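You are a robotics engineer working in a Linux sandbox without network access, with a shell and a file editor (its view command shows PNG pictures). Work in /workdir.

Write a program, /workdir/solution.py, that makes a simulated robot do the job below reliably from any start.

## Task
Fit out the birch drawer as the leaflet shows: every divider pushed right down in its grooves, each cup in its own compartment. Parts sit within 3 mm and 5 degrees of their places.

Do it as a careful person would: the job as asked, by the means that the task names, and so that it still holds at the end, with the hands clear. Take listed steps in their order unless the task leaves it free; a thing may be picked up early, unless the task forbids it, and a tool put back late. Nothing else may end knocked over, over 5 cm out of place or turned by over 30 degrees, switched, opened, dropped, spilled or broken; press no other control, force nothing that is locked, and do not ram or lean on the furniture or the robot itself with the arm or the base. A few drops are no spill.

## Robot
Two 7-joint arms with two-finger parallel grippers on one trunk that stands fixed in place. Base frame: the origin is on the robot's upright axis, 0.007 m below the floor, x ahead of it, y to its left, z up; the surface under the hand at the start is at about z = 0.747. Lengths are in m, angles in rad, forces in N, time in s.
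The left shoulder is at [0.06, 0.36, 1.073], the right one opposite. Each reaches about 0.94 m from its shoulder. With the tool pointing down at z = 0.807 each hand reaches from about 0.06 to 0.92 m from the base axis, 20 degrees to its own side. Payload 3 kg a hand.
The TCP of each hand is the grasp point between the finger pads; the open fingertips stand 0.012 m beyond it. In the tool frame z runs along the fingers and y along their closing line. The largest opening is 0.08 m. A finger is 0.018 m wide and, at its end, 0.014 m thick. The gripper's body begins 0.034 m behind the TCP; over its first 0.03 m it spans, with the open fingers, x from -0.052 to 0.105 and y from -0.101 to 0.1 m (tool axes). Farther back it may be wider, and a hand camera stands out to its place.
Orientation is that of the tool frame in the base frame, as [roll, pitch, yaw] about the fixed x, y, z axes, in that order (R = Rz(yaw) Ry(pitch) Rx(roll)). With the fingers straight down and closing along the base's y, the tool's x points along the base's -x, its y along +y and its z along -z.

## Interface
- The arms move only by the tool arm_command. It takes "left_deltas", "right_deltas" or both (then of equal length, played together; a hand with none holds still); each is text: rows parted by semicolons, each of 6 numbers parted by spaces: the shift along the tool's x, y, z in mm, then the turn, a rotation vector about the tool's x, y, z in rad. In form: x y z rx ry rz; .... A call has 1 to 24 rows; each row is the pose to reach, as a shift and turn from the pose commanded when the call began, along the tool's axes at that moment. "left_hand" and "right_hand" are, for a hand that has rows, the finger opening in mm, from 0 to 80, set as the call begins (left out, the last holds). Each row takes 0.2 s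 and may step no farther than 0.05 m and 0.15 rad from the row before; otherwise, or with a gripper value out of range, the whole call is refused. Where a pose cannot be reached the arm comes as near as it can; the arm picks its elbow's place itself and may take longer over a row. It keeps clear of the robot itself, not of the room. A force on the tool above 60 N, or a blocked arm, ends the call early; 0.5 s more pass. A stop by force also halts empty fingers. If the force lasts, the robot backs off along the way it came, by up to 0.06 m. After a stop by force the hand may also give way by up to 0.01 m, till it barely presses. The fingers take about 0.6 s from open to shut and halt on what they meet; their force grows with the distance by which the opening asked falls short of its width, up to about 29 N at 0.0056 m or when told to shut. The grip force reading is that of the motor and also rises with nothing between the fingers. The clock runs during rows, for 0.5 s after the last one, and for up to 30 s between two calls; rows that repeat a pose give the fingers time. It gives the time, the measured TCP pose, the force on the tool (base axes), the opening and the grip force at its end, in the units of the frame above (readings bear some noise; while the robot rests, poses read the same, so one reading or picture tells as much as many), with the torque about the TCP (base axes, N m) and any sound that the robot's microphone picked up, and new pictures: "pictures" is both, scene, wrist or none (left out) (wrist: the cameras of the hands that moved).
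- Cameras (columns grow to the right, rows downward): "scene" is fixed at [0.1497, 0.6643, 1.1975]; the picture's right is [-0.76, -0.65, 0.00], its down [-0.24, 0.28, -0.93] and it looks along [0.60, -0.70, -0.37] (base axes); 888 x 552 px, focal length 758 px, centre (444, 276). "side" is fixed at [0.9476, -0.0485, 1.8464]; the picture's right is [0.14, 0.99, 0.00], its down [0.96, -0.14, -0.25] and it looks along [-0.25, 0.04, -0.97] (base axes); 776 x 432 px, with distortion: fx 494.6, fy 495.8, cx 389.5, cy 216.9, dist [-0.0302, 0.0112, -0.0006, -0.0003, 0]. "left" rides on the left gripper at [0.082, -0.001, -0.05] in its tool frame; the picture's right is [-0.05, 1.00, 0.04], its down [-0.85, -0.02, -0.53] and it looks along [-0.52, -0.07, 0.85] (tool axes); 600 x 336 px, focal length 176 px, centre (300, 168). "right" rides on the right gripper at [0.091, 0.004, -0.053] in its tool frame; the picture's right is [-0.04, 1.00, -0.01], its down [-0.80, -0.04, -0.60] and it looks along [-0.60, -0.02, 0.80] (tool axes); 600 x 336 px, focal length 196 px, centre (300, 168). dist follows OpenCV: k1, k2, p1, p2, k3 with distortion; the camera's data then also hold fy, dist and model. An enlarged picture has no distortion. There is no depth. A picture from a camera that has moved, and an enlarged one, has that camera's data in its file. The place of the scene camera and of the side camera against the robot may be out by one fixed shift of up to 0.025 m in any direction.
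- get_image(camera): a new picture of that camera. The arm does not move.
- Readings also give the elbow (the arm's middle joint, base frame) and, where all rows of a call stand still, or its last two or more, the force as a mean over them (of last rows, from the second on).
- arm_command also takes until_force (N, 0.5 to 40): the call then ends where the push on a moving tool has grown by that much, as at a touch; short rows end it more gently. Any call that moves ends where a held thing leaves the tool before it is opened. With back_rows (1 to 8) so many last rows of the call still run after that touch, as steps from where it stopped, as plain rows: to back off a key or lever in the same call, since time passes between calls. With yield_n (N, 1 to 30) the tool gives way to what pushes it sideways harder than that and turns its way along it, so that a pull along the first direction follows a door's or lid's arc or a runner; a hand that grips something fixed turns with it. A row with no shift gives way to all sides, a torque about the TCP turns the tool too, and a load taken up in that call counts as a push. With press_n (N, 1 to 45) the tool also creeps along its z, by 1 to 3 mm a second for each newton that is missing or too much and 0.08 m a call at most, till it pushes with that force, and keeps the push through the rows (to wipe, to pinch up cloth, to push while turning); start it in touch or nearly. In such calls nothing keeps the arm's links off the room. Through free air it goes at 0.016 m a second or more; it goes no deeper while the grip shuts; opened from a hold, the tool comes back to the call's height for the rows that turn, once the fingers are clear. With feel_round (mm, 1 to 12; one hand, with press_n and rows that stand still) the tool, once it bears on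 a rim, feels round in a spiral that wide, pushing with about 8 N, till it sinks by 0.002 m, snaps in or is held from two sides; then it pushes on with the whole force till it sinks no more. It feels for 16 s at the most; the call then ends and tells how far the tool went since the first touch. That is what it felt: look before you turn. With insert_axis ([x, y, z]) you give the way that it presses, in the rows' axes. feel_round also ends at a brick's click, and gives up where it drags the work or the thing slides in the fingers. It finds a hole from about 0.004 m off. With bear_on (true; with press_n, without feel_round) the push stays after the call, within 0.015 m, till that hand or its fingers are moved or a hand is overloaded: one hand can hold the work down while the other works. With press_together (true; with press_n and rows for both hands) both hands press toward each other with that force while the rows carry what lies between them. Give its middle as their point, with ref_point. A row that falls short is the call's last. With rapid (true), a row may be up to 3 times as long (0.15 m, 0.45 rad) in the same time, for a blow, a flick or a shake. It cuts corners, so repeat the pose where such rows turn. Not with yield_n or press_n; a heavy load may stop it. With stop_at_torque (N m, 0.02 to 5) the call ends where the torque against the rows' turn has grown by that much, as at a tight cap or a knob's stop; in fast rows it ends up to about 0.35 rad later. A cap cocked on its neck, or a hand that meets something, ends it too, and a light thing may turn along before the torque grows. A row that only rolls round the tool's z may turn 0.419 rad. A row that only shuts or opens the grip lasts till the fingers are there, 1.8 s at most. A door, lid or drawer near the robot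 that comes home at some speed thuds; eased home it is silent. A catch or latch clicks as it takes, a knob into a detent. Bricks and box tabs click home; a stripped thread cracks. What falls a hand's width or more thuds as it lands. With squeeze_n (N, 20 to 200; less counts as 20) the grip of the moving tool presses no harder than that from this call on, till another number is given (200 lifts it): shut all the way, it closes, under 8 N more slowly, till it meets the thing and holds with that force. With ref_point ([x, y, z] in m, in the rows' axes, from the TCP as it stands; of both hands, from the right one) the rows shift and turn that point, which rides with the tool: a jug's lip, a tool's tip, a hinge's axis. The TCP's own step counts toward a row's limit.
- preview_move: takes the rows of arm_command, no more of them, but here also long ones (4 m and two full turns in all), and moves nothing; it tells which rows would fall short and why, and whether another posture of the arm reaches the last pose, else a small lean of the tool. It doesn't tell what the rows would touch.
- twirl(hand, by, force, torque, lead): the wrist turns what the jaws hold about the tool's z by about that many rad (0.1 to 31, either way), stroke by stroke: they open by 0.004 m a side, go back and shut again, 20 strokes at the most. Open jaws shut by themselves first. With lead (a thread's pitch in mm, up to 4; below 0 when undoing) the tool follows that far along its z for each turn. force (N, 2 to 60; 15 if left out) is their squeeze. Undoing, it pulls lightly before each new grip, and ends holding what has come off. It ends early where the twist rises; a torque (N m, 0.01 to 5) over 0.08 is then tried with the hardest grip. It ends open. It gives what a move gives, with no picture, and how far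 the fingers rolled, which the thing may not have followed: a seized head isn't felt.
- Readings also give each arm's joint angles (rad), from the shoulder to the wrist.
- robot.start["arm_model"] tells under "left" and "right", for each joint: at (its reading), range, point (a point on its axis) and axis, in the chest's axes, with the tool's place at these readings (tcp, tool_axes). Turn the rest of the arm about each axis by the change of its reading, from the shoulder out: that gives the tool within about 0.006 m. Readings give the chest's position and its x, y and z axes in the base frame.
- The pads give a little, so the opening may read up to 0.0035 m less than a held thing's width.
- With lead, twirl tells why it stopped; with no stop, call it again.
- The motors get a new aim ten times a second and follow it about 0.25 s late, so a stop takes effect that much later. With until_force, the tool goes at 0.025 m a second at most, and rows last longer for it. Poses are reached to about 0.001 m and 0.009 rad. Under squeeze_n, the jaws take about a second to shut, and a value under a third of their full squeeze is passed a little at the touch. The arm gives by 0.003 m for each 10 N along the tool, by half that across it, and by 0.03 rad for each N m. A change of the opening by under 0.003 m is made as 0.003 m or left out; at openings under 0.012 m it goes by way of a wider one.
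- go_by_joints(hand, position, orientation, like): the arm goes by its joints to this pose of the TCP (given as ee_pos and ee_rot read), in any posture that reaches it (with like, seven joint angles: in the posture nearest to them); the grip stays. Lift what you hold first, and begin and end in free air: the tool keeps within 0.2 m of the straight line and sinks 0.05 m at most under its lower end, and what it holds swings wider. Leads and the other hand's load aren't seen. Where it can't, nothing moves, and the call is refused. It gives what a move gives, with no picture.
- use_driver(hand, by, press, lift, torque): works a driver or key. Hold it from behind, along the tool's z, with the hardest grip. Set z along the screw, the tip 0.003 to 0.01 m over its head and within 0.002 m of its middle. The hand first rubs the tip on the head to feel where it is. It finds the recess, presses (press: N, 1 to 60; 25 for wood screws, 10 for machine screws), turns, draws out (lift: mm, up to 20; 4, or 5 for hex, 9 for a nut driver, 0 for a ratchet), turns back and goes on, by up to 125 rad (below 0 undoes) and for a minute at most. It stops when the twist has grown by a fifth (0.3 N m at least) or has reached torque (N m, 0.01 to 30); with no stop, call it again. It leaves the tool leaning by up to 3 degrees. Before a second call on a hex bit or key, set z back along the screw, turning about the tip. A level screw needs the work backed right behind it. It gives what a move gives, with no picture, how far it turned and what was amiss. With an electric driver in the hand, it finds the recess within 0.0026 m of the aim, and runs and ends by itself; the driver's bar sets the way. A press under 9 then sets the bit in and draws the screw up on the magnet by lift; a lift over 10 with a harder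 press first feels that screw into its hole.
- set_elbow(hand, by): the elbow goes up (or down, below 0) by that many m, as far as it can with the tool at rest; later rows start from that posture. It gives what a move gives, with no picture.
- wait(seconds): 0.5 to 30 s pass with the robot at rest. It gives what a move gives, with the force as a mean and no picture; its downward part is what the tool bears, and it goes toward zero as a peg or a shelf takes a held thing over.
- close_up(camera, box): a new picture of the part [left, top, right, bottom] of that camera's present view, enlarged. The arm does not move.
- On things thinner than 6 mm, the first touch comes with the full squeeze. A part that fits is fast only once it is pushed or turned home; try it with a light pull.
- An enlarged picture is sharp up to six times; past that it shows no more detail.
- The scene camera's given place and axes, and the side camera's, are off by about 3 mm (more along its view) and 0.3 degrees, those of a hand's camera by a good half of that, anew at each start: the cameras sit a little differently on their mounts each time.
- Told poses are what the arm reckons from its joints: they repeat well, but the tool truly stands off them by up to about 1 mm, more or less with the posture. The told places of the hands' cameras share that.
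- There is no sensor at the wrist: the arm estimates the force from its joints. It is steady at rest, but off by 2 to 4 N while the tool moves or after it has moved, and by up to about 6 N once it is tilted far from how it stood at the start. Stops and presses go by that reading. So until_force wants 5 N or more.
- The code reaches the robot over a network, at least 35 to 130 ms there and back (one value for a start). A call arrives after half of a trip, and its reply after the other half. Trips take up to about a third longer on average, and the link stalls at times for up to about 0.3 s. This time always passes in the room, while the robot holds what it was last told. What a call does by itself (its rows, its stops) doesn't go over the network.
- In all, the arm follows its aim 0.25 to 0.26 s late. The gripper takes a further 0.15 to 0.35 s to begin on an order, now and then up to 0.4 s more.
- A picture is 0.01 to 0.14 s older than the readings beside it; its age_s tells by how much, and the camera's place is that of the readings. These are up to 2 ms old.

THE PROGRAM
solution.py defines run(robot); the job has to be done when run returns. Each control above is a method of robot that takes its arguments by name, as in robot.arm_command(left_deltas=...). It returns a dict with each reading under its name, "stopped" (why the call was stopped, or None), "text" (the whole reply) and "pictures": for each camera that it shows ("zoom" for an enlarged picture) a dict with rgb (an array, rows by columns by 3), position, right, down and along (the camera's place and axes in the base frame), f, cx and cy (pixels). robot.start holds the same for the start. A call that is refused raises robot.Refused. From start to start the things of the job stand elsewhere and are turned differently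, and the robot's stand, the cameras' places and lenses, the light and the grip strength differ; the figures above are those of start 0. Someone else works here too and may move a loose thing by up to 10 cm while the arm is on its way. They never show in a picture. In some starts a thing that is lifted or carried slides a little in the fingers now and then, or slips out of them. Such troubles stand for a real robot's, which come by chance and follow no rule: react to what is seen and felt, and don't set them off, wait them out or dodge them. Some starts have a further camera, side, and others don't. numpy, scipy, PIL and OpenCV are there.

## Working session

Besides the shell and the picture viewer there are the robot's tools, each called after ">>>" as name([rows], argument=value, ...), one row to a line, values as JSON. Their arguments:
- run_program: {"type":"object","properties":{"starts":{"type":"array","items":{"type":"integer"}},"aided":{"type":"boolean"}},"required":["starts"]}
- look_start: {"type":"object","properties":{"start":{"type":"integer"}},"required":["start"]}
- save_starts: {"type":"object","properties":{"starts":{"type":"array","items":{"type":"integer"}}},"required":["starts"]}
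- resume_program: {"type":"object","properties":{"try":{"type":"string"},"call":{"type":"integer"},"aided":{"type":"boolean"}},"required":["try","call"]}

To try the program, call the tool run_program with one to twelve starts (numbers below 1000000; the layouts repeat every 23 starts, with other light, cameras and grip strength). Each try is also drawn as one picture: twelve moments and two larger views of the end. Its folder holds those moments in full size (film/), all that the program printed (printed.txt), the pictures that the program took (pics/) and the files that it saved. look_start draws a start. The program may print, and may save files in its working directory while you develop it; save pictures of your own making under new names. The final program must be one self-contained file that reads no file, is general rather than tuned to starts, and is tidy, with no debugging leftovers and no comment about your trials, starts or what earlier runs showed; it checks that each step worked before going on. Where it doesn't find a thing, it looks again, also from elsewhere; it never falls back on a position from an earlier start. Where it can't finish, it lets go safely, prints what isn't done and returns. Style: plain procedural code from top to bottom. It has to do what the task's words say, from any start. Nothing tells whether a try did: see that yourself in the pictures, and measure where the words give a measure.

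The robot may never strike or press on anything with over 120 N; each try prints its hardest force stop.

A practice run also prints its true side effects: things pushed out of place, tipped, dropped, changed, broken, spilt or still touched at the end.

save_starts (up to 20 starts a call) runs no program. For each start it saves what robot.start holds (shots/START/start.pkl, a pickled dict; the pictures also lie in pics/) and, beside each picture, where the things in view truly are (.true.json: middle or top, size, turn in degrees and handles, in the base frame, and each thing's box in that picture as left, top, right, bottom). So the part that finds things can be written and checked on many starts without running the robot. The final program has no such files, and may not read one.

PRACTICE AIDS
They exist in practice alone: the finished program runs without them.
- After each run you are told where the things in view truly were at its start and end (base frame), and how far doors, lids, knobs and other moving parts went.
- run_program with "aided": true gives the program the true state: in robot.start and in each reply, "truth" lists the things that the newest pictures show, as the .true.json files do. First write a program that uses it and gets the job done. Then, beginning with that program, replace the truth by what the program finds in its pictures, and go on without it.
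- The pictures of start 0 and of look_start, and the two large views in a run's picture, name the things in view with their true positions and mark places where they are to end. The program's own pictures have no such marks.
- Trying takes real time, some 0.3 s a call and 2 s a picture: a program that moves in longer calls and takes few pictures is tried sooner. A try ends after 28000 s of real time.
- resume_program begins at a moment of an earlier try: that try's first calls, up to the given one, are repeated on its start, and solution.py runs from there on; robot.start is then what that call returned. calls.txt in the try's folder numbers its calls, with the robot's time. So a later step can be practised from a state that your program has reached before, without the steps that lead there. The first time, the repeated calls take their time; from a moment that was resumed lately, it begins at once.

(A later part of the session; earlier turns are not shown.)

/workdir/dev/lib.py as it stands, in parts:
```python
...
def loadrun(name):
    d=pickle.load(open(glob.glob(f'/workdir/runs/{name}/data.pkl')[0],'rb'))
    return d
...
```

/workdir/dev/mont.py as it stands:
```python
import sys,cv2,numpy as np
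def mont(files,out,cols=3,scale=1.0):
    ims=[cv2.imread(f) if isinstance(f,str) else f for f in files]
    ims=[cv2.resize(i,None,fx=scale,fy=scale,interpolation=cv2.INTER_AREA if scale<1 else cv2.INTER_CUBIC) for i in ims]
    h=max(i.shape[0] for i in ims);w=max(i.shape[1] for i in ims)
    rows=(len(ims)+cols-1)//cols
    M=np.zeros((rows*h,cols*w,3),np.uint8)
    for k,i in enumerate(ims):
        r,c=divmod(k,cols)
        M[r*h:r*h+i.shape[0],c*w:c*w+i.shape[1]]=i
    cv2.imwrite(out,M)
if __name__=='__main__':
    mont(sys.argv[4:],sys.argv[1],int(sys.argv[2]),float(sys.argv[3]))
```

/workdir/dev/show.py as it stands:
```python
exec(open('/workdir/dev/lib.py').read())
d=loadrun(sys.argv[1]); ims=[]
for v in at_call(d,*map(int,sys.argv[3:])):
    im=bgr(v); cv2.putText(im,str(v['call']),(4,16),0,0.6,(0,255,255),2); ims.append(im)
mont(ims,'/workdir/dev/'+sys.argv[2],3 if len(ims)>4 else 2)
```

```bash
cd /workdir && cat src/50_work.py src/80_setup.py dev/debug.py dev/probe3.py dev/probe5.py dev/build.sh dev/p.sh
```

```text
# ---------------------------------------------------------------- handling

def need(condition, trouble='the arm could not go on'):
    if not condition:
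        raise Setback(trouble)


def carrying_height():
    return S['table'] + 0.15


def holds(hand):
    return 0.001 < opening(hand) < 0.016


def relocate(views, thing, play):
    """Fits a standing thing anew, within `play` of where it was. True if it is there."""
    solids = [solid(each) for each in others(thing)]
    spin = 0 if thing['kind'] == 'cup' else 0.05
    T = best_shift(views, *shape(thing['kind']), thing['T'], lattice([play, play, 0], play / 12), solids)[1]
    T, _, share = fit_edges(views, *shape(thing['kind']), T, [play, play, 0, 0, 0, spin, 0], solids=solids)
    log('   relocate', thing['kind'], mm(thing['T'], T), '%.2f' % share)
    thing['T'] = T
    return share > 0.35


def take(hand, thing, width, grip, hold):
    kind = thing['kind']
    park(other(hand))
    S['failed'].append(thing['T'] @ grip)
    need(travel(hand, shifted(thing['T'] @ grip, UP * 0.08), carrying_height(), width=width, rest=2))
    need(relocate([snap(hand, corners(kind, thing['T'], 0.01))], thing, 0.006), 'the part is not where it was')
    goal = thing['T'] @ grip
    need(move(hand, shifted(goal, UP * 0.04), goal, until_force=8), 'the hand met something')
    send(hand, [goal] * 4, width=0, touching=True)
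    log('   shut', opening(hand), S['reading'][hand + '_grip_force'])
    need(holds(hand), 'the fingers missed the part')
    S['failed'].pop()
    thing.update(held=inv(hold), hand=hand)
    need(move(hand, shifted(goal, UP * 0.025), until_force=25), 'the part did not come up')


def let_go(hand, thing):
    send(hand, [S['aim'][hand]] * 4, width=RELEASE[thing['kind']], touching=True)
    del thing['held']


def lift(hand, height=0.08):
    return move(hand, shifted(S['aim'][hand], UP * height), step=0.02, rest=2)


def set_down(hand, thing, place):
    goal = place @ inv(thing['held'])
    need(travel(hand, shifted(goal, UP * 0.03), carrying_height()))
    if move(hand, shifted(goal, UP * 0.003), until_force=8):
        move(hand, shifted(goal, -UP * 0.001), step=0.001, until_force=6, touching=True)
    log('   down', mm(goal, tool(hand)))
    thing['T'] = place
    let_go(hand, thing)
    lift(hand)


def tipped(place, half, lead, trail):
    """A board's pose with its lower corners at +half and -half shifted by lead and trail from their seats."""
    lead, trail = np.array(lead), np.array(trail)
    return place @ pose((lead + trail) / 2, turn(np.cross([0.5 / half, 0, 0], lead - trail)))


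def seats(kind, place):
    """For the ends at +x and -x of a board: the middle of the groove's floor, and the groove's height."""
    scale, found = S['scale'], []
    for end in (1, -1):
        point = carry(S['drawer']['T'] @ place, [end * LENGTH[kind] / 2 * scale, 0, 0])
        seat = (point, (DRAWER_HEIGHT - FLOOR) * scale)
        for host in fitted():
            if host['kind'] in ('rail', 'grooved'):
                local = carry(inv(S['drawer']['T'] @ host['place']), point)
                if abs(local[1]) < THICK / 2 and abs(local[0]) < LENGTH[host['kind']] / 2 * scale:
                    seat = (carry(host['T'], local), HEIGHT * scale)
        found.append(seat)
    return found


def measure_drawer(views):
    """Fits the drawer anew, and in it the dividers that have grooves."""
    before = S['drawer']['T']
    solids = [solid(thing) for thing in S['things']]
    T = best_shift(views, *shape('drawer'), before, lattice([0.008, 0.008, 0], 0.0006), solids)[1]
    T, _, share = fit_edges(views, *shape('drawer'), T, [0.003, 0.003, 0.002, 0.003, 0.003, 0.02, 0], reach=4.0, solids=solids)
    log('   drawer', mm(before, T), '%.2f' % share)
    need(share > 0.55, 'the drawer is not where it was')
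    move_drawer_to(T)
    for thing in fitted():
        if thing['kind'] in ('rail', 'grooved'):
            thing['T'] = fit_edges(views, *shape(thing['kind']), thing['T'], [0.0005, 0.0005, 0, 0, 0, 0.003, 0],
                                   solids=[solid(each) for each in others(thing)])[0]


def register(views):
    """Corrects the place of the camera that took these views by how they show the drawer."""
    drawer = S['drawer']
    edges = np.concatenate([carry(inv(drawer['T']) @ thing['T'], shape(thing['kind'])[0])
                            for thing in [drawer] + fitted() if thing['kind'] in ('drawer', 'rail', 'grooved')])
    boxes, solids = shape('drawer')[1], [solid(thing) for thing in S['things']]
    across = lattice([0.006, 0.006, 0], 0.0004) @ (inv(drawer['T']) @ views[0]['eye'])[:3, :3].T
    T = best_shift(views, edges, boxes, drawer['T'], across, solids)[1]
    T, _, share = fit_edges(views, edges, boxes, T, [0.001] * 3 + [0.002] * 3 + [0], solids=solids)
    log('   register', mm(drawer['T'], T), '%.2f' % share)
    for view in views:
        view['eye'] = drawer['T'] @ inv(T) @ view['eye']


def side_views(hand, thing):
    """The idle hand's views of a thing and of the drawer under it, the nearer end first."""
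    T, kind = thing['T'], thing['kind']
    points = corners(kind, T, 0.012)
    points = np.concatenate([points + UP * 0.005, np.c_[points[:, :2], np.full(8, S['table'] + 0.04)]])
    near = carry(inv(T), points)[:, 0] * (inv(T) @ tool(other(hand)))[0, 3] > 0
    views = [snap(other(hand), part, 5.0) for part in ([points[near], points[~near]] if kind == 'rail' else [points])]
    for view in views:
        view['blinds'].append((tool(hand), hand_boxes(opening(hand))))
    register(views)
    return views


def measure_part(thing, own, side, play):
    """Fits a part anew: across by the working hand's views, if any, along and in height by the idle hand's.
    Gives the share of its edges found."""
    edges, boxes = shape(thing['kind'])
    solids = [solid(each) for each in others(thing)]
    turns = np.arange(-round(play / 0.001), round(play / 0.001) + 1) * 0.001 / edges[..., 0].max()
    middle = pose(UP * 0.03)
    T = max((best_shift(side, edges, boxes, thing['T'] @ pose(UP * 0.03, turn([0, angle, 0])) @ inv(middle),
                        lattice([play, 0, play], 0.0006), solids) for angle in turns), key=lambda trial: trial[0])[1]
    if thing['kind'] == 'cup':
        T, _, share = fit_edges(own + side, edges, boxes, T, [0.003, 0.003, 0.003, 0.05, 0.05, 0, 0], reach=5.0, solids=solids)
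    else:
        T = fit_edges(own, edges, boxes, T, [0, 0.0004, 0, 0.002, 0, 0.004, 0], solids=solids)[0]
        T, _, share = fit_edges(side, edges, boxes, T, [0.002, 0, 0.002, 0, 0.02, 0, 0], solids=solids)
        if len(side) > 1:
            T = best_shift(side[:1], edges, boxes, T, lattice([0.003, 0, 0], 0.0001), solids)[1]
    log('   part', mm(thing['T'], T), '%.2f' % share)
    if share > 0.4:
        thing['T'] = T
    return share > 0.4


def measure_held(hand, thing, own):
    """Finds how a thing sits in the fingers."""
    need(holds(hand), 'the part slipped out')
    T = own[0]['tool'] if own else tool(hand)
    thing['T'] = T @ thing['held']
    side = side_views(hand, thing)
    need(measure_part(thing, own, side, 0.007) or measure_part(thing, own, side, 0.02), 'the part is not seen in the fingers')
    thing['held'] = inv(T) @ thing['T']


def hover(hand, thing, place):
    """Holds a thing over its place, with the idle hand looking on, and measures both."""
    goal = shifted(S['drawer']['T'] @ place, UP * ((DRAWER_HEIGHT - FLOOR) * S['scale'] + 0.018))
    need(travel(hand, goal @ inv(thing['held']), carrying_height()))
    watch(other(hand), goal)
    thing['T'] = tool(hand) @ thing['held']
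    own = [snap(hand)]
    measure_drawer(own)
    measure_held(hand, thing, own)


def enter_grooves(hand, thing, place, scope):
    """Feels first one end of a board, then the other, into its groove, and slides it down. True if it went in."""
    half = LENGTH[thing['kind']] / 2 * S['scale']
    ends = np.array([[half, 0, 0], [-half, 0, 0]])
    (front, front_height), (back, back_height) = seats(thing['kind'], place)
    goal = S['drawer']['T'] @ place
    goal = tipped(goal, half, *(carry(inv(goal), [front, back]) - ends))
    log('   seat', mm(S['drawer']['T'] @ place, goal), 'span %.1f' % ((norm(front - back) - 2 * half) * 1000))
    sways = scope * (0.001 + 0.013 * half) * np.array([0] + [1, 1, -1, -1] * 3 + [0])
    depths, nudge = np.linspace(-0.001, 0.0035, len(sways)), scope * 0.0014
    if back_height > front_height:
        half = -half
    high, low = max(front_height, back_height), min(front_height, back_height)
    raised = max(high, low + 0.006)

    def at(along, lead, trail, lead_sway=0.0, trail_sway=0.0):
        along *= np.sign(half)
        return tipped(goal, half, [along, lead_sway, min(lead, trail)], [along, trail_sway, trail]) @ inv(thing['held'])

    need(move(hand, at(-nudge, high + 0.002, raised + 0.002), rest=1))
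    log('   A', ends_at(goal, hand, thing, half, high, low))
    lead_down = [at(-nudge, high - depth, raised - depth, lead_sway=sway) for sway, depth in zip(sways, depths)]
    lead_in = [at(along, high - depths[-1], raised - depths[-1], lead_sway=sway / 2)
               for sway, along in zip(sways[5:], np.linspace(-nudge, nudge, 9))]
    need(move(hand, *lead_down, *lead_in, touching=True))
    log('   B', ends_at(goal, hand, thing, half, high, low))
    trail_down = [at(nudge, high - depths[-1], low - depth, trail_sway=sway) for sway, depth in zip(sways, depths)]
    need(move(hand, at(nudge, high - depths[-1], low + 0.0025), *trail_down, at(nudge / 2, high, low - 0.005), touching=True))
    log('   D', ends_at(goal, hand, thing, half, high, low))
    measure_held(hand, thing, [])
    log('   D2', ends_at(goal, hand, thing, half, high, low))
    if carry(inv(goal) @ thing['T'], ends)[:, 2].max() > low - 0.002:
        log('MISSED THE GROOVE')
        return False
    move(hand, at(0, high, low - 0.008), at(0, high, 0), step=0.004, until_force=12, touching=True)
    log('   depth %.1f' % ((inv(goal) @ tool(hand) @ thing['held'])[2, 3] * 1000))
    thing['T'] = tool(hand) @ thing['held']
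    return True


def press(hand, thing, along):
    """Pushes a board down with the shut fingertips, that far along from its middle."""
    top = carry(thing['T'], [along, 0, HEIGHT * S['scale']])
    pitches = np.array(sorted(np.arange(-8, 9) / 10, key=abs))
    axes = tool_axes(yaw_of(S['aim'][hand]) + np.pi, pitches)
    touches = pose(top - 0.0105 * axes[:, :, 2] + UP * 0.009 * abs(np.sin(pitches))[:, None], axes)
    touch = touches[reaches(hand, touches, STRETCH - 0.015).argmax()]
    above = shifted(touch, UP * 0.008)
    need(travel(hand, above, above[2, 3]))
    send(hand, [above] * 4, width=0)
    move(hand, shifted(touch, -UP * 0.045), step=0.0025, until_force=40, touching=True)
    log('   pressed', mm(touch, tool(hand)))
    thing['T'] = shifted(thing['T'], UP * (tool(hand)[2, 3] - touch[2, 3]))
    need(move(hand, shifted(touch, UP * 0.035), step=0.02))


def fit_divider(hand, thing, place):
    for scope in (1.0, 1.0, 1.6):
        hover(hand, thing, place)
        if enter_grooves(hand, thing, place, scope):
            break
    else:
        raise Setback('the divider did not enter its grooves')
    let_go(hand, thing)
    goal, half, along = S['drawer']['T'] @ place, LENGTH[thing['kind']] / 2 * S['scale'], 0
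    for _ in range(5):
        press(hand, thing, along)
        seen = measure_part(thing, [], side_views(hand, thing), 0.008)
        proud = carry(inv(goal) @ thing['T'], [[half, 0, 0], [-half, 0, 0]])[:, 2]
        log('   proud', proud * 1000)
        if seen and proud.max() < 0.0015:
            break
        along = 0.6 * half * np.clip((proud[0] - proud[1]) / 0.002, -1, 1)
    else:
        print('A divider may not be right down.')
    thing.update(T=goal, place=place)


def fit_cup(hand, thing, place):
    hover(hand, thing, place)
    goal = S['drawer']['T'] @ place @ inv(thing['held'])
    need(move(hand, shifted(goal, UP * 0.066), shifted(goal, UP * 0.005), step=0.005, until_force=8), 'the cup met something')
    move(hand, goal, step=0.001, until_force=6, touching=True)
    log('   cup', mm(goal, tool(hand)))
    thing['T'] = S['drawer']['T'] @ place
    let_go(hand, thing)
    lift(hand, 0.06)
    views = [snap(hand)]
    measure_drawer(views)
    need(relocate(views, thing, 0.006), 'the cup is not seen in its compartment')
    log('   cup off', (thing['T'] - S['drawer']['T'] @ place)[:2, 3] * 1000)
    if norm((thing['T'] - S['drawer']['T'] @ place)[:2, 3]) < 0.0018:
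        thing['place'] = place


def rest_places(thing):
    """Free places on the table, in front of the drawer, where a thing can be stood and taken afresh."""
    front = corners('drawer', S['drawer']['T'])[:, 0].min()
    places = [upright(x, y, S['table'], np.pi / 2) for y in (0, 0.08, -0.08, 0.16, -0.16, 0.24) for x in (min(front - 0.06, 0.47), 0.36)]
    points = box_points(shape(thing['kind'])[1])
    return [T for T in places if clearance(carry(T, points), others(thing), 0.05) > 0.04][:3]


def slide_drawer(shift):
    """Takes the drawer by its near wall and slides it over the table."""
    def grip():
        T = upright(*S['drawer']['T'][:3, 3], wrap(yaw_of(S['drawer']['T']), np.pi))
        return T @ pose(np.array([(WALL - DRAWER_DEPTH) / 2, 0, DRAWER_HEIGHT - 0.012]) * S['scale'], tool_axes(-side_of(hand) * np.pi / 2))

    hand = HANDS[int(S['drawer']['T'][1, 3] < 0)]
    park(other(hand))
    need(travel(hand, shifted(grip(), UP * 0.08), carrying_height(), width=0.04, rest=2))
    measure_drawer([snap(hand)])
    need(move(hand, shifted(grip(), UP * 0.04), grip(), until_force=8), 'the hand met something')
    send(hand, [grip()] * 4, width=0, touching=True)
    move(hand, shifted(grip(), shift), step=0.005, until_force=25, touching=True)
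    S['slid'] = S['slid'] + (tool(hand) - grip())[:3, 3] * [1, 1, 0]
    send(hand, [S['aim'][hand]] * 4, width=0.04, touching=True)
    lift(hand)
    follow_drawer(look_down([S['drawer']['T'][:2, 3] + shift[:2] + (0, y) for y in (0.11, -0.11)]))


def pull_drawer():
    """Draws the drawer nearer, which makes room for the hand behind it."""
    T = S['drawer']['T']
    points = carry(T, box_points(shape('drawer')[1][:1]) + UP * 0.02)
    shifts = [turn(UP * (wrap(yaw_of(T), np.pi) + angle)) @ [-0.08, 0, 0] for angle in (0, 0.1, -0.1, 0.2, -0.2, 0.4, -0.4)]
    slide_drawer(max(shifts, key=lambda shift: clearance(np.r_[points + shift / 2, points + shift], S['things'], 0.03)))


def bring(name, kind, place):
    """Brings a part to its place or, if no grip serves for that, to where it can be taken better. True once it is fitted."""
    loose = [thing for thing in S['things'] if thing['kind'] == kind and 'place' not in thing and thing['name'] in (name, kind)]
    need(loose, 'the %s is not seen' % name)
    thing = min(loose, key=lambda thing: thing['T'][0, 3])
    plan = plans(thing, [S['drawer']['T'] @ place], 3.5)
    direct, cramped = plan is not None, kind == 'rail' and norm(S['slid']) < 0.02
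    plan = plan or plans(thing, rest_places(thing), 14 if cramped else 30)
    if plan is None and cramped:
        log('pull')
        pull_drawer()
        return False
    need(plan, 'there is no way to take the ' + name)
    _, hand, width, grip, hold, goal = plan
    log(name, 'direct' if direct else 'relay', hand, 'cost %.1f' % plan[0], grip[:3, 3] * 1000, 'pitch %.2f roll %.2f' % (np.arcsin(hold[2, 0]), norm(gap(grip, hold)[1])))
    take(hand, thing, width, grip, hold)
    if direct:
        (fit_cup if kind == 'cup' else fit_divider)(hand, thing, inv(S['drawer']['T']) @ goal)
        park(other(hand))
    else:
        set_down(hand, thing, goal)
    return 'place' in thing


def free_hands():
    """Stands whatever is held on a free place, and takes both hands out of the way."""
    for thing in S['things']:
        if 'held' in thing and holds(thing['hand']):
            hand = thing['hand']
            park(other(hand))
            places = [T for place in rest_places(thing) for T in alike(thing, place) if reaches(hand, T @ inv(thing['held']))]
            try:
                set_down(hand, thing, min(places, key=lambda T: strain(hand, T @ inv(thing['held']))))
            except Setback:
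                pass
        thing.pop('held', None)
    for hand in sorted(HANDS, key=lambda hand: tool(hand)[0, 3]):
        if opening(hand) < 0.014:
            send(hand, [S['aim'][hand]] * 4, width=0.02, touching=True)
        park(hand)


def do_step(name, kind, place):
    done = False
    for _ in range(12):
        try:
            done = done or bring(name, kind, place)
            if done and norm(S['slid']) > 0.02:
                slide_drawer(-S['slid'])
            elif done:
                return
        except Setback as setback:
            print('%s: %s; looking again.' % (name, setback))
            log('SETBACK', truth_now())
            free_hands()
            survey()
    raise Stuck('the %s could not be fitted' % name)


def set_up(robot):
    start = robot.start
    chest = pose(start['chest position'], np.array(start['chest axes']).T)
    S.clear()
    S.update(robot=robot, reading=start, shoulder={}, aim={}, trust={}, camera={}, things=[], failed=[], slid=np.zeros(3),
             table=TABLE, ground=np.zeros((0, 3)))
    for hand in HANDS:
        picture = start['pictures'][hand]
        mount = inv(tool(hand)) @ eye_of(picture)
        S['camera'][hand] = {'told': mount, 'mount': mount, 'f': picture['f'], 'size': np.array(picture['rgb'].shape[1::-1], float),
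                             'centre': np.array([picture['cx'], picture['cy']])}
        S['shoulder'][hand] = carry(chest, start['arm_model'][hand]['point'][0])
        S['aim'][hand], S['trust'][hand] = tool(hand), 2


# ---- development hooks
import pickle, time, traceback
np.set_printoptions(precision=2, suppress=True, linewidth=200)
DBG = {'views': [], 'calls': 0, 'truth': {}, 'notes': []}
class Spy:
    def __init__(self, robot): self.r = robot; self.start = robot.start
    def __getattr__(self, name):
        f = getattr(self.r, name)
        if name == 'Refused': return f
        def call(**kw):
            r = f(**kw); DBG['calls'] += 1
            t = r.get('text', '')
            if name in ('arm_command', 'wait', 'go_by_joints'):
                extra = [l for l in t.split('\n') if l.strip() and not l.startswith(('time_s', 'left_', 'right_', 'chest', 'left joints', 'right joints'))]
                if r.get('stopped') or len(' '.join(extra)) > DBG.get('plain', 0): log('REPLY', r.get('stopped'), ' | '.join(extra)[:300])
            if 'truth' in r: DBG['last_truth'] = r['truth']
            return r
        return call
def log(*a): print('[%d]' % DBG['calls'], *a, flush=True)
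_snap = snap
def snap(hand, *a, **k):
    v = _snap(hand, *a, **k)
    DBG['views'].append(dict({key: v[key] for key in ('f', 'centre', 'eye', 'tool', 'blinds')}, png=cv2.imencode('.png', v['image'].astype(np.uint8))[1], hand=hand, call=DBG['calls'],
                             by=traceback.extract_stack()[-2].name, width=opening(hand), truth=DBG.get('last_truth'),
                             state=pickle.loads(pickle.dumps({key: S[key] for key in S if key not in ('robot', 'reading')}))))
    return v
KIND = {'long drawer rail': 'rail', 'grooved divider': 'grooved', 'short divider': 'short'}
def things_from_truth(truth):
    out = []
    for t in truth:
        k = KIND.get(t['name'], 'cup' if 'organizer cup' in t['name'] else None)
        if k:
            z = S['table'] + (0 if k == 'cup' else RACK_FLOOR * S['scale'])
            out.append(dict(kind=k, name=t['name'].replace('organizer ', ''), T=upright(*t['centre'][:2], z, yaw_of(S['drawer']['T']) if k == 'cup' else np.radians(t['yaw']))))
    return out
def dump():
    pickle.dump(dict(views=DBG['views'], notes=DBG['notes'], truth=S['robot'].start.get('truth'), state={key: S[key] for key in S if key not in ('robot', 'reading')}), open('data.pkl', 'wb'))
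def scene_zoom(P, k, name):
    c = S['robot'].start['pictures']['scene']
    u, v = project(dict(eye=eye_of(c), f=c['f'], centre=np.array([c['cx'], c['cy']])), np.array(P))
    H, W = c['rgb'].shape[:2]; w, h = W / k, H / k
    l = min(max(u - w / 2, 0), W - w); t = min(max(v - h / 2, 0), H - h)
    cv2.imwrite(name + '.png', S['robot'].close_up(camera='scene', box=[l, t, l + w, t + h])['pictures']['zoom']['rgb'][:, :, ::-1])
def mm(A, B):
    a, b = gap(A, B); return np.r_[a, b] * 1000
def ends_at(goal, hand, thing, half, high, low):
    return (carry(inv(goal) @ tool(hand) @ thing['held'], [[half, 0, 0], [-half, 0, 0]]) - [[half, 0, high], [-half, 0, low]]).ravel() * 1000
def off(thing):
    c = [np.array(t['centre'][:2]) - thing['T'][:2, 3] for t in (DBG.get('last_truth') or []) + (S['robot'].start.get('truth') or []) if KIND.get(t['name'], t['name'][-3:]) == thing['kind']]
    return min(c, key=norm) * 1000 if c else None
def truth_now():
    r = S['robot'].get_image(camera='scene')
    old = S['robot'].start.get('truth') or []
    return [(t['name'], t['centre'], t['yaw'], t['tilt']) for t in r.get('truth') or [] if not any(norm(np.subtract(t['centre'], o['centre'])) < 0.002 for o in old)
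            and not any(norm(np.subtract(t['centre'][:2], f['T'][:2, 3])) < 0.004 for f in fitted())]

def run(robot):
    set_up(Spy(robot))
    try:
        for h in HANDS:
            log('calib', h, calibrate(h), mm(S['camera'][h]['told'], S['camera'][h]['mount']))
        wide = find_drawer()
        log('drawer', S['drawer']['T'][:3, 3] * 1000, np.degrees(yaw_of(S['drawer']['T'])), S['scale'] * 404)
        find_leaflet([wide] + survey())
        for step in leaflet():
            do_step(*step)
        free_hands()
        log('DONE')
    except Stuck as e:
        log('STUCK', e)
    finally:
        r = S['robot'].get_image(camera='scene'); DBG['notes'].append(r.get('truth'))
        dump()
        print(' ' * 2500)

def run(robot):
    set_up(Spy(robot))
    rng = np.random.default_rng(int(robot.start['pictures']['left']['rgb'].sum()))
    global free_hands
    def free_hands(): raise Stuck('setback')
    try:
        for h in HANDS: calibrate(h)
        wide = find_drawer()
        find_leaflet([wide] + survey())
        k = rng.choice([0, 1, 2, 3, 6, 9]); log('K', k)
        steps = leaflet()
        for step in steps[:k]:
            do_step(*step)
        for kind in COUNT:
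            step = [s for s in steps[k:] if s[1] == kind]
            if not step: continue
            name, kind, place = step[0]
            thing = min([t for t in S['things'] if t['kind'] == kind and 'place' not in t], key=lambda t: t['T'][0, 3])
            plan = plans(thing, [S['drawer']['T'] @ place], 3.5) or plans(thing, rest_places(thing), 16)
            if not plan: continue
            _, hand, width, grip, hold, goal = plan
            take(hand, thing, width, grip, hold)
            A = at_height(S['aim'][hand], carrying_height()); B = at_height(goal @ hold, carrying_height())
            f = max(0, rng.uniform(-0.15, 1)); log('DROP', kind, f)
            travel(hand, between(A, B, f), carrying_height())
            send(hand, [S['aim'][hand]] * 8, width=0.03)
            S['things'] = [t for t in S['things'] if t is not thing]
    except (Stuck, Setback) as e:
        log('STUCK', e)
    finally:
        for h in HANDS: send(h, [S['aim'][h]], width=0.08); park(h)
        log('NOW', truth_now())
        DBG['notes'].append(len(DBG['views']))
        first = [(-0.17, 0.11), (0.02, 0.11), (0.2, 0.11), (0.2, 0.36), (0.02, 0.36), (-0.15, 0.33)]
        second = [(-0.26, 0.04), (-0.06, 0.02), (0.14, 0.02), (0.12, 0.24), (0.1, 0.42), (-0.07, 0.42), (-0.07, 0.24), (-0.26, 0.24)]
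        for spots in (first, second):
            middle = S['drawer']['T'][:2, 3]
            look_down([middle + (x, side * y) for side in (1, -1) for x, y in spots] + [middle + (spots[1][0], 0.54)])
        dump()
        print(' ' * 2500)
#!/bin/bash
cd /workdir && cat src/*.py dev/debug.py ${1:-dev/probe3.py} > solution.py && python3 -m pyflakes solution.py 2>/dev/null; python3 -c "import ast;ast.parse(open('/workdir/solution.py').read())"
#!/bin/bash
grep -v "^ *$" /workdir/runs/$1/printed.txt | sed 's/  */ /g; s/\[ /[/g; s/the force on the tool changed by as much as was asked.*/FORCE/' | cut -c1-${W:-170}
```

```bash
cd /workdir && for k in 69 70 71 72 73 74 75 76 77 78 79 80; do echo "== $k"; W=330 dev/p.sh 018_start$k | grep -E "\] (K|DROP|STUCK|NOW|SETBACK|MISSED)|looking again|may not|leaves|left the" ; done
```

```text
== 69
[37] K 3
[128] DROP grooved 0.07523071009529686
[135] DROP short 0.11184943732429772
[143] DROP cup 0.656967635734738
[149] NOW [('grooved divider', [0.738, 0.278, 0.783], -170.0, 0), ('short divider', [0.575, -0.214, 0.762], -104.0, 89), ('short divider', [0.596, -0.262, 0.773], -101.0, 14), ('white organizer cup', [0.642, -0.031, 0.779], -88.0, 89)]
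== 70
[37] K 6
[210] DROP short 0.20371388955579103
[217] DROP cup 0.3927418691453469
[223] NOW [('short divider', [0.608, -0.357, 0.78], 169.0, 90), ('short divider', [0.634, -0.354, 0.77], -101.0, 14), ('red organizer cup', [0.627, -0.237, 0.776], -103.0, 90)]
== 71
[37] K 0
[42] DROP rail 0.45892553781965784
[49] DROP grooved 0.8480184978049988
[57] DROP short 0.5873253956396491
[64] DROP cup 0.2606856661159741
[70] NOW [('long drawer rail', [0.669, 0.0, 0.785], 89.0, 90), ('grooved divider', [0.576, -0.003, 0.755], -67.0, 90), ('short divider', [0.557, -0.134, 0.755], 33.0, 90), ('short divider', [0.677, -0.34, 0.773], -94.0, 0), ('white organizer cup', [0.618, -0.27, 0.772], -99.0, 89)]
== 72
[37] K 0
[42] DROP rail 0.7879883960502992
[50] DROP grooved 0.6040750892282574
[57] DROP short 0
[64] DROP cup 0.5416832647032778
[70] NOW [('long drawer rail', [0.495, 0.011, 0.741], 89.0, 90), ('grooved divider', [0.687, -0.029, 0.763], -180.0, 0), ('red organizer cup', [0.587, -0.307, 0.815], -83.0, 0)]
== 73
[39] K 9
grooved divider: the arm could not go on; looking again.
[134] SETBACK [('birch drawer', [0.681, -0.228, 0.768], -94.0, 0), ('long drawer rail', [0.728, -0.233, 0.766], 86.0, 0), ('grooved divider', [0.639, -0.265, 0.773], 175.0, 3), ('grooved divider', [0.646, -0.187, 0.766], 175.0, 0), ('grooved divider', [0.651, -0.109, 0.766], 175.0, 0)]
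[134] STUCK setback
[139] NOW [('birch drawer', [0.681, -0.228, 0.768], -94.0, 0), ('long drawer rail', [0.728, -0.233, 0.766], 86.0, 0), ('grooved divider', [0.639, -0.265, 0.773], 175.0, 3), ('grooved divider', [0.646, -0.187, 0.766], 175.0, 0), ('grooved divider', [0.651, -0.109, 0.766], 175.0, 0)]
== 74
[37] K 3
[54] REPLY stopped in row 5 (right hand): the held thing left the tool; the commanded pose is now the measured one heard: thud | stopped in row 5 (right hand): the held thing left the tool; the commanded pose is now the measured one
rail: the arm could not go on; looking again.
[55] SETBACK [('long drawer rail', [0.393, -0.001, 0.749], 92.0, 90)]
[55] STUCK setback
[59] NOW [('long drawer rail', [0.393, -0.001, 0.749], 92.0, 90)]
== 75
[37] K 6
A divider may not be right down.
A divider may not be right down.
[222] DROP short 0.505520482018228
[229] DROP cup 0.5841362633932046
[235] NOW [('birch drawer', [0.619, 0.023, 0.775], -87.0, 0), ('short divider', [0.576, -0.127, 0.755], 1.0, 90), ('short divider', [0.613, -0.293, 0.773], -93.0, 0), ('short divider', [0.655, -0.295, 0.773], -93.0, 0), ('short divider', [0.698, -0.297, 0.773], -93.0, 0), ('short divider', [0.74, -0.299, 0.773], -93.0, 0), ('sho
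== 76
[37] K 3
[120] DROP grooved 0.6015506069042361
[128] DROP short 0.90076674304306
[134] STUCK the fingers missed the part
[138] NOW [('birch drawer', [0.652, 0.006, 0.779], 101.0, 0), ('grooved divider', [0.682, 0.156, 0.79], -179.0, 93), ('short divider', [0.6, -0.151, 0.76], -80.0, 90), ('blue organizer cup', [0.487, -0.17, 0.779], 132.0, 0)]
== 77
[37] K 2
[99] DROP grooved 0
[106] DROP short 0.7276085599472074
[114] DROP cup 0.3546867991104131
[120] NOW [('short divider', [0.72, 0.005, 0.82], -33.0, 0), ('red organizer cup', [0.44, -0.161, 0.772], 54.0, 89)]
== 78
[37] K 2
[43] REPLY stopped in row 4 (left hand): the held thing left the tool; the commanded pose is now the measured one stopped in row 4 (left hand): the held thing left the tool; the commanded pose is now the measured one
rail: the arm could not go on; looking again.
[44] SETBACK [('long drawer rail', [0.84, -0.002, 0.759], 93.0, 113)]
[44] STUCK setback
[48] NOW [('long drawer rail', [0.84, -0.002, 0.759], 93.0, 113)]
== 79
[37] K 1
[78] DROP grooved 0.35398655694957193
[81] STUCK the arm could not go on
[85] NOW [('grooved divider', [0.68, 0.196, 0.755], 177.0, 0)]
== 80
[37] K 0
[42] DROP grooved 0.1771645507831204
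[49] DROP short 0.9938609926660708
[57] DROP cup 0.4707130534118026
[63] NOW [('grooved divider', [0.674, 0.297, 0.771], 172.0, 0), ('short divider', [0.659, 0.169, 0.758], 162.0, 90), ('red organizer cup', [-0.298, 0.969, 0.037], -28.0, 89)]
```

```bash
cd /workdir && W=150 dev/p.sh 018_start75 | grep -E "proud|pressed|depth|direct|relay" | head -50; echo; W=150 dev/p.sh 018_start73 | grep -E "proud|pressed|depth|direct|relay|drawer|STUCK" | tail -40
```

```text
[37] rail relay left cost 6.2 [78.45 0. 35.26] pitch -0.40 roll 0.00
[47] rail direct left cost 0.4 [0. 0. 35.26] pitch -0.00 roll 0.00
[63] depth 0.4
[67] pressed [-0.01 0.34 -1.06 -1.59 -4. -0.47]
[70] proud [0.05 0.34]
[71] grooved divider direct left cost 1.1 [20.12 0. 35.26] pitch -0.00 roll 0.00
[85] depth 11.8
[89] pressed [-1.45 -0.67 9.58 -0.59 -7. 2. ]
[91] proud [0.23 -0.09]
[92] grooved divider direct left cost 1.1 [20.12 0. 35.26] pitch -0.00 roll 0.00
[106] depth 11.0
[110] pressed [-1.21 -0.5 5.51 1.59 2. -0. ]
[112] proud [3.78 3.81]
[115] pressed [-0.77 0.04 -1.55 1.59 -2. 0. ]
[117] proud [3.73 3.68]
[120] pressed [-1.66 -0.01 -1.74 1.59 -3. 0. ]
[122] proud [3.73 3.62]
[125] pressed [-0.85 0. -1.57 1.59 -0. -2. ]
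[127] proud [3.66 3.47]
[130] pressed [-0.15 -0.67 -1.67 3.59 -2. 0. ]
[132] proud [3.61 3.46]
[133] grooved divider direct left cost 1.1 [20.12 0. 35.26] pitch -0.00 roll 0.00
[147] depth -0.1
[151] pressed [-0.46 -0.75 -1.87 -1.59 -2. 0.2 ]
[153] proud [0.41 -0.08]
[154] grooved divider direct left cost 1.1 [20.12 0. 35.26] pitch -0.00 roll 0.00
[168] depth 13.4
[172] pressed [-0.83 -0.47 3.54 1.59 -0. -0. ]
[174] proud [3.89 4.42]
[177] pressed [-0.48 -0.96 -1.53 -4.59 0. -0. ]
[179] proud [3.64 3.13]
[182] pressed [-0.34 -0.17 -1.81 0.41 2. -0. ]
[184] proud [3.33 3.11]
[187] pressed [0.14 -0.39 -2.2 -5.59 -3. -0.01]
[189] proud [3.15 3.04]
[192] pressed [-0.53 -1.09 -2.33 0.59 -0. -0. ]
[194] proud [3.14 2.99]
[195] back divider direct left cost 1.0 [-0. 0. 35.26] pitch -0.10 roll 0.00
[209] depth 0.8
[213] pressed [-0.86 -0.69 -1.43 -6.59 -0.01 3.86]
[215] proud [0.06 0.14]

[39] rail direct right cost 1.4 [-0. 0. 35.15] pitch -0.10 roll 0.00
[48] drawer [0.55 -0.77 -0.13 1.46 -0.29 3.44] 0.93
[56] depth -0.0
[60] pressed [-0.96 -5.12 -2.2 10.59 -0.01 -2.6 ]
[63] proud [0.97 1.26]
[64] grooved divider direct left cost 1.1 [20.07 0. 35.15] pitch -0.00 roll 0.00
[73] drawer [5.59 2.2 0.31 -3.17 -1.19 2.14] 0.94
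[79] depth 11.9
[83] pressed [-5.85 -2.37 9.57 10.6 -16.99 1.09]
[85] proud [0.22 0.15]
[86] grooved divider direct left cost 1.5 [20.07 0. 35.15] pitch -0.10 roll 0.00
[94] drawer [1.59 -1.45 0.17 0.53 0.56 -2.92] 0.96
[100] depth 11.1
[104] pressed [-4.72 -5.28 6.46 12.7 -12.99 1.08]
[106] proud [0.51 7.62]
[109] pressed [-3.51 -3.12 5.51 9.99 -11.01 -1.85]
[111] proud [0.5 0.23]
[112] grooved divider direct left cost 3.4 [20.07 0. 35.15] pitch -0.50 roll 0.00
[120] drawer [3.77 -4. 0.1 -0.64 -0.89 -2.57] 0.93
[126] depth 13.5
[130] pressed [0.58 -4.86 5.74 16.19 -16.06 -5.96]
[132] proud [3.16 11.59]
[134] SETBACK [('birch drawer', [0.681, -0.228, 0.768], -94.0, 0), ('long drawer rail', [0.728, -0.233, 0.766], 86.0, 0), ('grooved divider', [0.639, 
[134] STUCK setback
[139] NOW [('birch drawer', [0.681, -0.228, 0.768], -94.0, 0), ('long drawer rail', [0.728, -0.233, 0.766], 86.0, 0), ('grooved divider', [0.639, -0.2
```

```bash
cd /workdir && cat dev/tr.py; python3 dev/tr.py 018_start73 127 136 | cut -c1-260; echo; W=250 dev/p.sh 018_start73 | tail -12; echo;  W=250 dev/p.sh 018_start79 | tail -12; echo; W=250 dev/p.sh 018_start76 | tail -9
```

```text
exec(open('/workdir/dev/lib.py').read())
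d=loadrun(sys.argv[1]); seen=set()
for v in d['views']:
    for t in v['truth'] or []:
        k=(t['name'],tuple(t['centre']),t['yaw'],t['tilt'],tuple(t['foot_top_z']))
        if k not in seen and v['call']>=int(sys.argv[2]) and v['call']<=int(sys.argv[3]): print(v['call'],*k)
        seen.add(k)
132 birch drawer (0.681, -0.228, 0.768) -94.0 0 (0.738, 0.799)
132 long drawer rail (0.728, -0.233, 0.766) 86.0 0 (0.744, 0.789)
132 grooved divider (0.639, -0.265, 0.773) 175.0 3 (0.746, 0.799)
132 grooved divider (0.646, -0.187, 0.766) 175.0 0 (0.744, 0.789)
132 grooved divider (0.651, -0.109, 0.766) 175.0 0 (0.744, 0.789)

grooved divider: the arm could not go on; looking again.
[134] SETBACK [('birch drawer', [0.681, -0.228, 0.768], -94.0, 0), ('long drawer rail', [0.728, -0.233, 0.766], 86.0, 0), ('grooved divider', [0.639, -0.265, 0.773], 175.0, 3), ('grooved divider', [0.646, -0.187, 0.766], 175.0, 0), ('grooved divider'
[134] STUCK setback
[136] REPLY None left hand out of reach, approached as far as the arm can: row 4 (row 4: the arm is stretched; short by 0.033 m and 0.0 rad)
[139] NOW [('birch drawer', [0.681, -0.228, 0.768], -94.0, 0), ('long drawer rail', [0.728, -0.233, 0.766], 86.0, 0), ('grooved divider', [0.639, -0.265, 0.773], 175.0, 3), ('grooved divider', [0.646, -0.187, 0.766], 175.0, 0), ('grooved divider', [0
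[140] REPLY None left hand out of reach, approached as far as the arm can: row 1 (row 1: the arm is stretched; short by 0.019 m and 0.0 rad)
[141] REPLY None right hand out of reach, approached as far as the arm can: row 1 (row 1: the arm would meet the other arm; short by 0.004 m and 0.0 rad)
[143] REPLY None left hand out of reach, approached as far as the arm can: row 1 (row 1: the arm is stretched; short by 0.019 m and 0.0 rad)
[144] REPLY None right hand out of reach, approached as far as the arm can: row 1 (row 1: the arm would meet the other arm; short by 0.039 m and 0.017 rad)
[146] REPLY None left hand out of reach, approached as far as the arm can: row 1 (row 1: the arm is stretched; short by 0.013 m and 0.0 rad)
[147] REPLY None right hand out of reach, approached as far as the arm can: row 1 (row 1: the arm would meet the other arm; short by 0.038 m and 0.017 rad)
[149] REPLY None right hand out of reach, approached as far as the arm can: row 1 (row 1: the arm would meet the other arm; short by 0.011 m and 0.0 rad)

[68] REPLY stopped in row 12 (right hand): FORCE
[68] pressed [-0.31 -1.97 -1.7 -1.59 0. -1.28]
[71] register [0.31 1.49 -0.94 -3.99 1.8 1.71] 0.81
[71] part [-0.15 -0. -1.98 -0. -3.07 0. ] 0.83
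[71] proud [0.55 -0.01]
[75] relocate grooved [-0.32 0.02 -0. 0. -0. 1.55] 0.89
[77] shut 0.0101 43.2
[78] DROP grooved 0.35398655694957193
[80] REPLY None heard: thud
[81] REPLY None left hand out of reach, approached as far as the arm can: row 11 (row 11: the arm would meet the other arm; short by 0.01 m and 0.035 rad)
[81] STUCK the arm could not go on
[85] NOW [('grooved divider', [0.68, 0.196, 0.755], 177.0, 0)]

[119] shut 0.0095 25.7
[120] DROP grooved 0.6015506069042361
[125] relocate short [-0.56 -0.47 -0. 0. -0. 2.51] 0.91
[127] shut 0.0095 26.4
[128] DROP short 0.90076674304306
[132] relocate cup [0.04 -0.57 -0. 0. 0. -0. ] 0.88
[134] shut 0.0 20.7
[134] STUCK the fingers missed the part
[138] NOW [('birch drawer', [0.652, 0.006, 0.779], 101.0, 0), ('grooved divider', [0.682, 0.156, 0.79], -179.0, 93), ('short divider', [0.6, -0.151, 0.76], -80.0, 90), ('blue organizer cup', [0.487, -0.17, 0.779], 132.0, 0)]
```

```bash
cd /workdir && ls runs/018_start75; sed -n 108,118p runs/018_start75/calls.txt | cut -c1-400; python3 dev/tr.py 018_start75 106 122 | cut -c1-260
```

```text
calls.txt
data.pkl
film
film.png
pics
printed.txt
solution.py
108 232.0 s arm_command
109 233.4 s arm_command
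110 236.8 s arm_command
111 238.1 s arm_command
112 238.2 s close_up
113 239.8 s arm_command
114 241.2 s arm_command
115 244.0 s arm_command
116 245.0 s arm_command
117 245.1 s close_up
118 246.7 s arm_command
112 long drawer rail (0.665, 0.025, 0.773) 93.0 0 (0.75, 0.795)
112 grooved divider (0.578, 0.06, 0.776) -177.0 0 (0.753, 0.799)
112 grooved divider (0.573, 0.138, 0.773) -177.0 0 (0.75, 0.795)
```

```bash
cd /workdir && W=300 dev/p.sh 018_start73 | grep -E "^\[13[2-4]\]"; cat dev/lib.py; python3 - <<'E'
exec(open('/workdir/dev/lib.py').read())
d=loadrun('018_start76')
for t in d['truth']:
    if 'cup' in t['name']: print(t)
d=loadrun('018_start79')
for t in d['truth']:
    print(t['name'],t['centre'],t['yaw'])
E
grep -h "shut" runs/01[6-8]*/printed.txt | awk '{print $3}' | sort | uniq -c
```

```text
[132] register [1.17 -0.57 -0.63 7.7 -1.48 -0.73] 0.78
[132] part [-0.72 -0. -0.86 -0. 46.27 0. ] 0.73
[132] proud [3.16 11.59]
[133] REPLY None left hand out of reach, approached as far as the arm can: row 2 (row 2: the arm is stretched; short by 0.009 m and 0.07 rad)
[134] SETBACK [('birch drawer', [0.681, -0.228, 0.768], -94.0, 0), ('long drawer rail', [0.728, -0.233, 0.766], 86.0, 0), ('grooved divider', [0.639, -0.265, 0.773], 175.0, 3), ('grooved divider', [0.646, -0.187, 0.766], 175.0, 0), ('grooved divider', [0.651, -0.109, 0.766], 175.0, 0)]
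[134] STUCK setback
import glob,pickle,sys,time
sys.path.insert(0,'/workdir/dev')
from mont import mont
for f in sorted(glob.glob('/workdir/src/*.py')): exec(compile(open(f).read(),f,'exec'))
np.set_printoptions(precision=4,suppress=True,linewidth=160)
def mkview(p):
    im=p['rgb'].astype(np.float32)
    return dict(image=im,smooth=cv2.GaussianBlur(im,(0,0),0.6),eye=eye_of(p),f=p['f'],centre=np.array([p['cx'],p['cy']]),tool=p['tool'],blinds=[(p['tool'],hand_boxes(p['width']))],hand=p['hand'],tag=p.get('tag'),width=p['width'])
def sets():
    for f in sorted(glob.glob('/workdir/runs/00[67]_start*/data.pkl')):
        d=pickle.load(open(f,'rb')); d['views']=[mkview(p) for p in d['pics']]; d['name']=f.split('/')[-2]; yield d
def draw(view,items,k=2,solids=()):
    im=cv2.resize(view['image'].astype(np.uint8),None,fx=k,fy=k,interpolation=cv2.INTER_CUBIC)[:,:,::-1].copy()
    for edges,boxes,T in items:
        p,_=visible_marks(view,edges,T,list(solids)+[(T2,b) for _,b,T2 in items])
        if len(p)==0: continue
        for u,v in (project(view,carry(T,p))+0.5)*k-0.5:
            cv2.circle(im,(int(round(u)),int(round(v))),1 if k>1.5 else 0,(255,0,255),-1)
    return im
def item(kind,T,s): return SHAPES[kind]['edges']*s,SHAPES[kind]['boxes']*s,T
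def top_outline(kind,s):
    e=SHAPES[kind]['edges']; return e[(e[:,:,2]>e[:,:,2].max()-1e-6).all(1)]*s
def log(*a): print(*a)
def mm(A,B):
    a,b=gap(A,B); return np.r_[a,b]*1000
def loadrun(name):
    d=pickle.load(open(glob.glob(f'/workdir/runs/{name}/data.pkl')[0],'rb'))
    return d
def V(v,state=True):
    v=dict(v); im=cv2.imdecode(v['png'],1).astype(np.float32)
    v.update(image=im,smooth=cv2.GaussianBlur(im,(0,0),0.6),field=edge_field(im))
    if state: S.update(pickle.loads(pickle.dumps(v['state'])))
    return v
def bgr(v): return cv2.imdecode(v['png'],1)[:,:,::-1].copy()
def at_call(d,*calls): return [v for c in calls for v in d['views'] if v['call']==c]
{'name': 'white organizer cup', 'centre': [0.783, -0.445, 0.779], 'size': [0.056, 0.054, 0.06], 'yaw': -82.0, 'tilt': 0, 'foot_top_z': [0.75, 0.809]}
{'name': 'blue organizer cup', 'centre': [0.509, -0.278, 0.779], 'size': [0.056, 0.054, 0.06], 'yaw': 130.0, 'tilt': 0, 'foot_top_z': [0.75, 0.809]}
{'name': 'red organizer cup', 'centre': [0.92, -0.358, 0.779], 'size': [0.056, 0.054, 0.06], 'yaw': -57.0, 'tilt': 0, 'foot_top_z': [0.75, 0.809]}
birch drawer [0.646, -0.02, 0.763] -95.0
long drawer rail [0.874, 0.018, 0.761] 95.0
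grooved divider [0.713, 0.383, 0.761] 179.0
grooved divider [0.712, 0.338, 0.761] 179.0
grooved divider [0.711, 0.292, 0.761] 179.0
grooved divider [0.71, 0.247, 0.761] 179.0
short divider [0.44, -0.302, 0.761] -94.0
short divider [0.482, -0.305, 0.761] -94.0
short divider [0.524, -0.3, 0.761] -93.0
short divider [0.566, -0.31, 0.761] -94.0
short divider [0.608, -0.319, 0.761] -92.0
short divider [0.651, -0.316, 0.761] -94.0
short divider [0.693, -0.318, 0.761] -94.0
white organizer cup [0.785, -0.329, 0.764] -82.0
blue organizer cup [0.788, -0.404, 0.764] -5.0
red organizer cup [0.679, -0.471, 0.764] -61.0
      1 0.0
      1 0.004
      2 0.0041
      1 0.0042
      3 0.0044
      1 0.0048
      1 0.005
      1 0.0051
      1 0.0089
      2 0.009
      5 0.0091
      1 0.0093
      7 0.0095
      3 0.0096
      1 0.0098
      2 0.0099
      6 0.01
      9 0.0101
      1 0.0102
      4 0.0104
      4 0.0105
     12 0.0107
      8 0.0108
```

```bash
cd /workdir && python3 dev/tr.py 018_start76 121 150 | grep cup; ls runs/018_start76/film; sed -n 128,140p runs/018_start76/calls.txt; python3 dev/show.py 018_start76 /tmp/a.png 132; grep -h "shut 0.00[0-5]" runs/01[6-8]*/printed.txt
```

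```text
140 blue organizer cup (0.487, -0.17, 0.779) 132.0 0 (0.75, 0.809)
00_0s.png
01_19s.png
02_36s.png
03_92s.png
04_114s.png
05_137s.png
06_165s.png
07_198s.png
08_239s.png
09_300s.png
10_343s.png
11_392s.png
128 286.6 s arm_command
129 289.9 s arm_command
130 292.5 s arm_command
131 294.5 s arm_command
132 294.5 s close_up
133 298.4 s arm_command
134 300.1 s arm_command
135 301.9 s arm_command
136 303.4 s arm_command
137 306.2 s arm_command
138 306.2 s get_image
139 309.1 s arm_command
140 309.2 s close_up
[322]    shut 0.0048 39.2
[337]    shut 0.0044 38.9
[352]    shut 0.0041 39.1
[142]    shut 0.005 20.7
[216]    shut 0.0051 38.5
[63]    shut 0.004 23.2
[63]    shut 0.0042 34.3
[228]    shut 0.0044 39.1
[113]    shut 0.0041 57.6
[56]    shut 0.0044 45.0
```

View /tmp/a.png

```text
The path /tmp/a.png does not exist. Please provide a valid path.
```

```bash
cd /workdir && cat dev/show.py dev/mont.py; python3 dev/show.py 018_start76 a.png 132; ls -la a.png /tmp/*.png 2>/dev/null | head
```

```text
exec(open('/workdir/dev/lib.py').read())
d=loadrun(sys.argv[1]); ims=[]
for v in at_call(d,*map(int,sys.argv[3:])):
    im=bgr(v); cv2.putText(im,str(v['call']),(4,16),0,0.6,(0,255,255),2); ims.append(im)
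mont(ims,'/workdir/dev/'+sys.argv[2],3 if len(ims)>4 else 2)
import sys,cv2,numpy as np
def mont(files,out,cols=3,scale=1.0):
    ims=[cv2.imread(f) if isinstance(f,str) else f for f in files]
    ims=[cv2.resize(i,None,fx=scale,fy=scale,interpolation=cv2.INTER_AREA if scale<1 else cv2.INTER_CUBIC) for i in ims]
    h=max(i.shape[0] for i in ims);w=max(i.shape[1] for i in ims)
    rows=(len(ims)+cols-1)//cols
    M=np.zeros((rows*h,cols*w,3),np.uint8)
    for k,i in enumerate(ims):
        r,c=divmod(k,cols)
        M[r*h:r*h+i.shape[0],c*w:c*w+i.shape[1]]=i
    cv2.imwrite(out,M)
if __name__=='__main__':
    mont(sys.argv[4:],sys.argv[1],int(sys.argv[2]),float(sys.argv[3]))
```

View /workdir/dev/a.png

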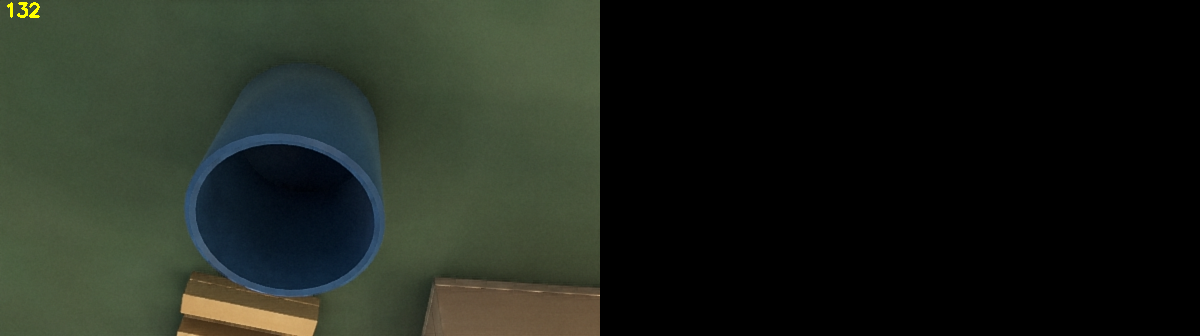

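View /workdir/runs/018_start76/film/09_300s.png

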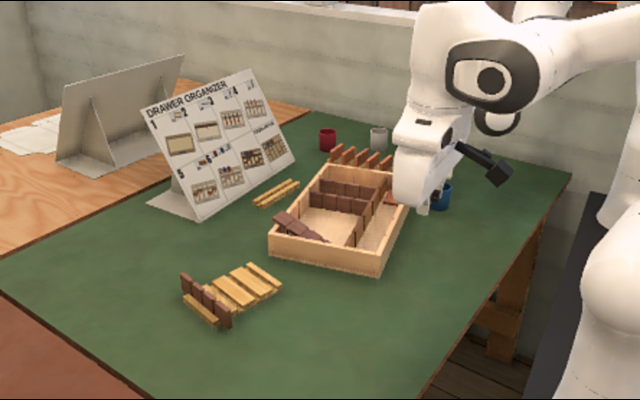

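```bash
cd /workdir && python3 - <<'E'
import cv2
im=cv2.imread('runs/018_start76/film/09_300s.png'); print(im.shape)
cv2.imwrite('dev/a.png',cv2.resize(im[140:250,370:500],None,fx=6,fy=6,interpolation=cv2.INTER_CUBIC))
E
```

```text
(400, 640, 3)
```

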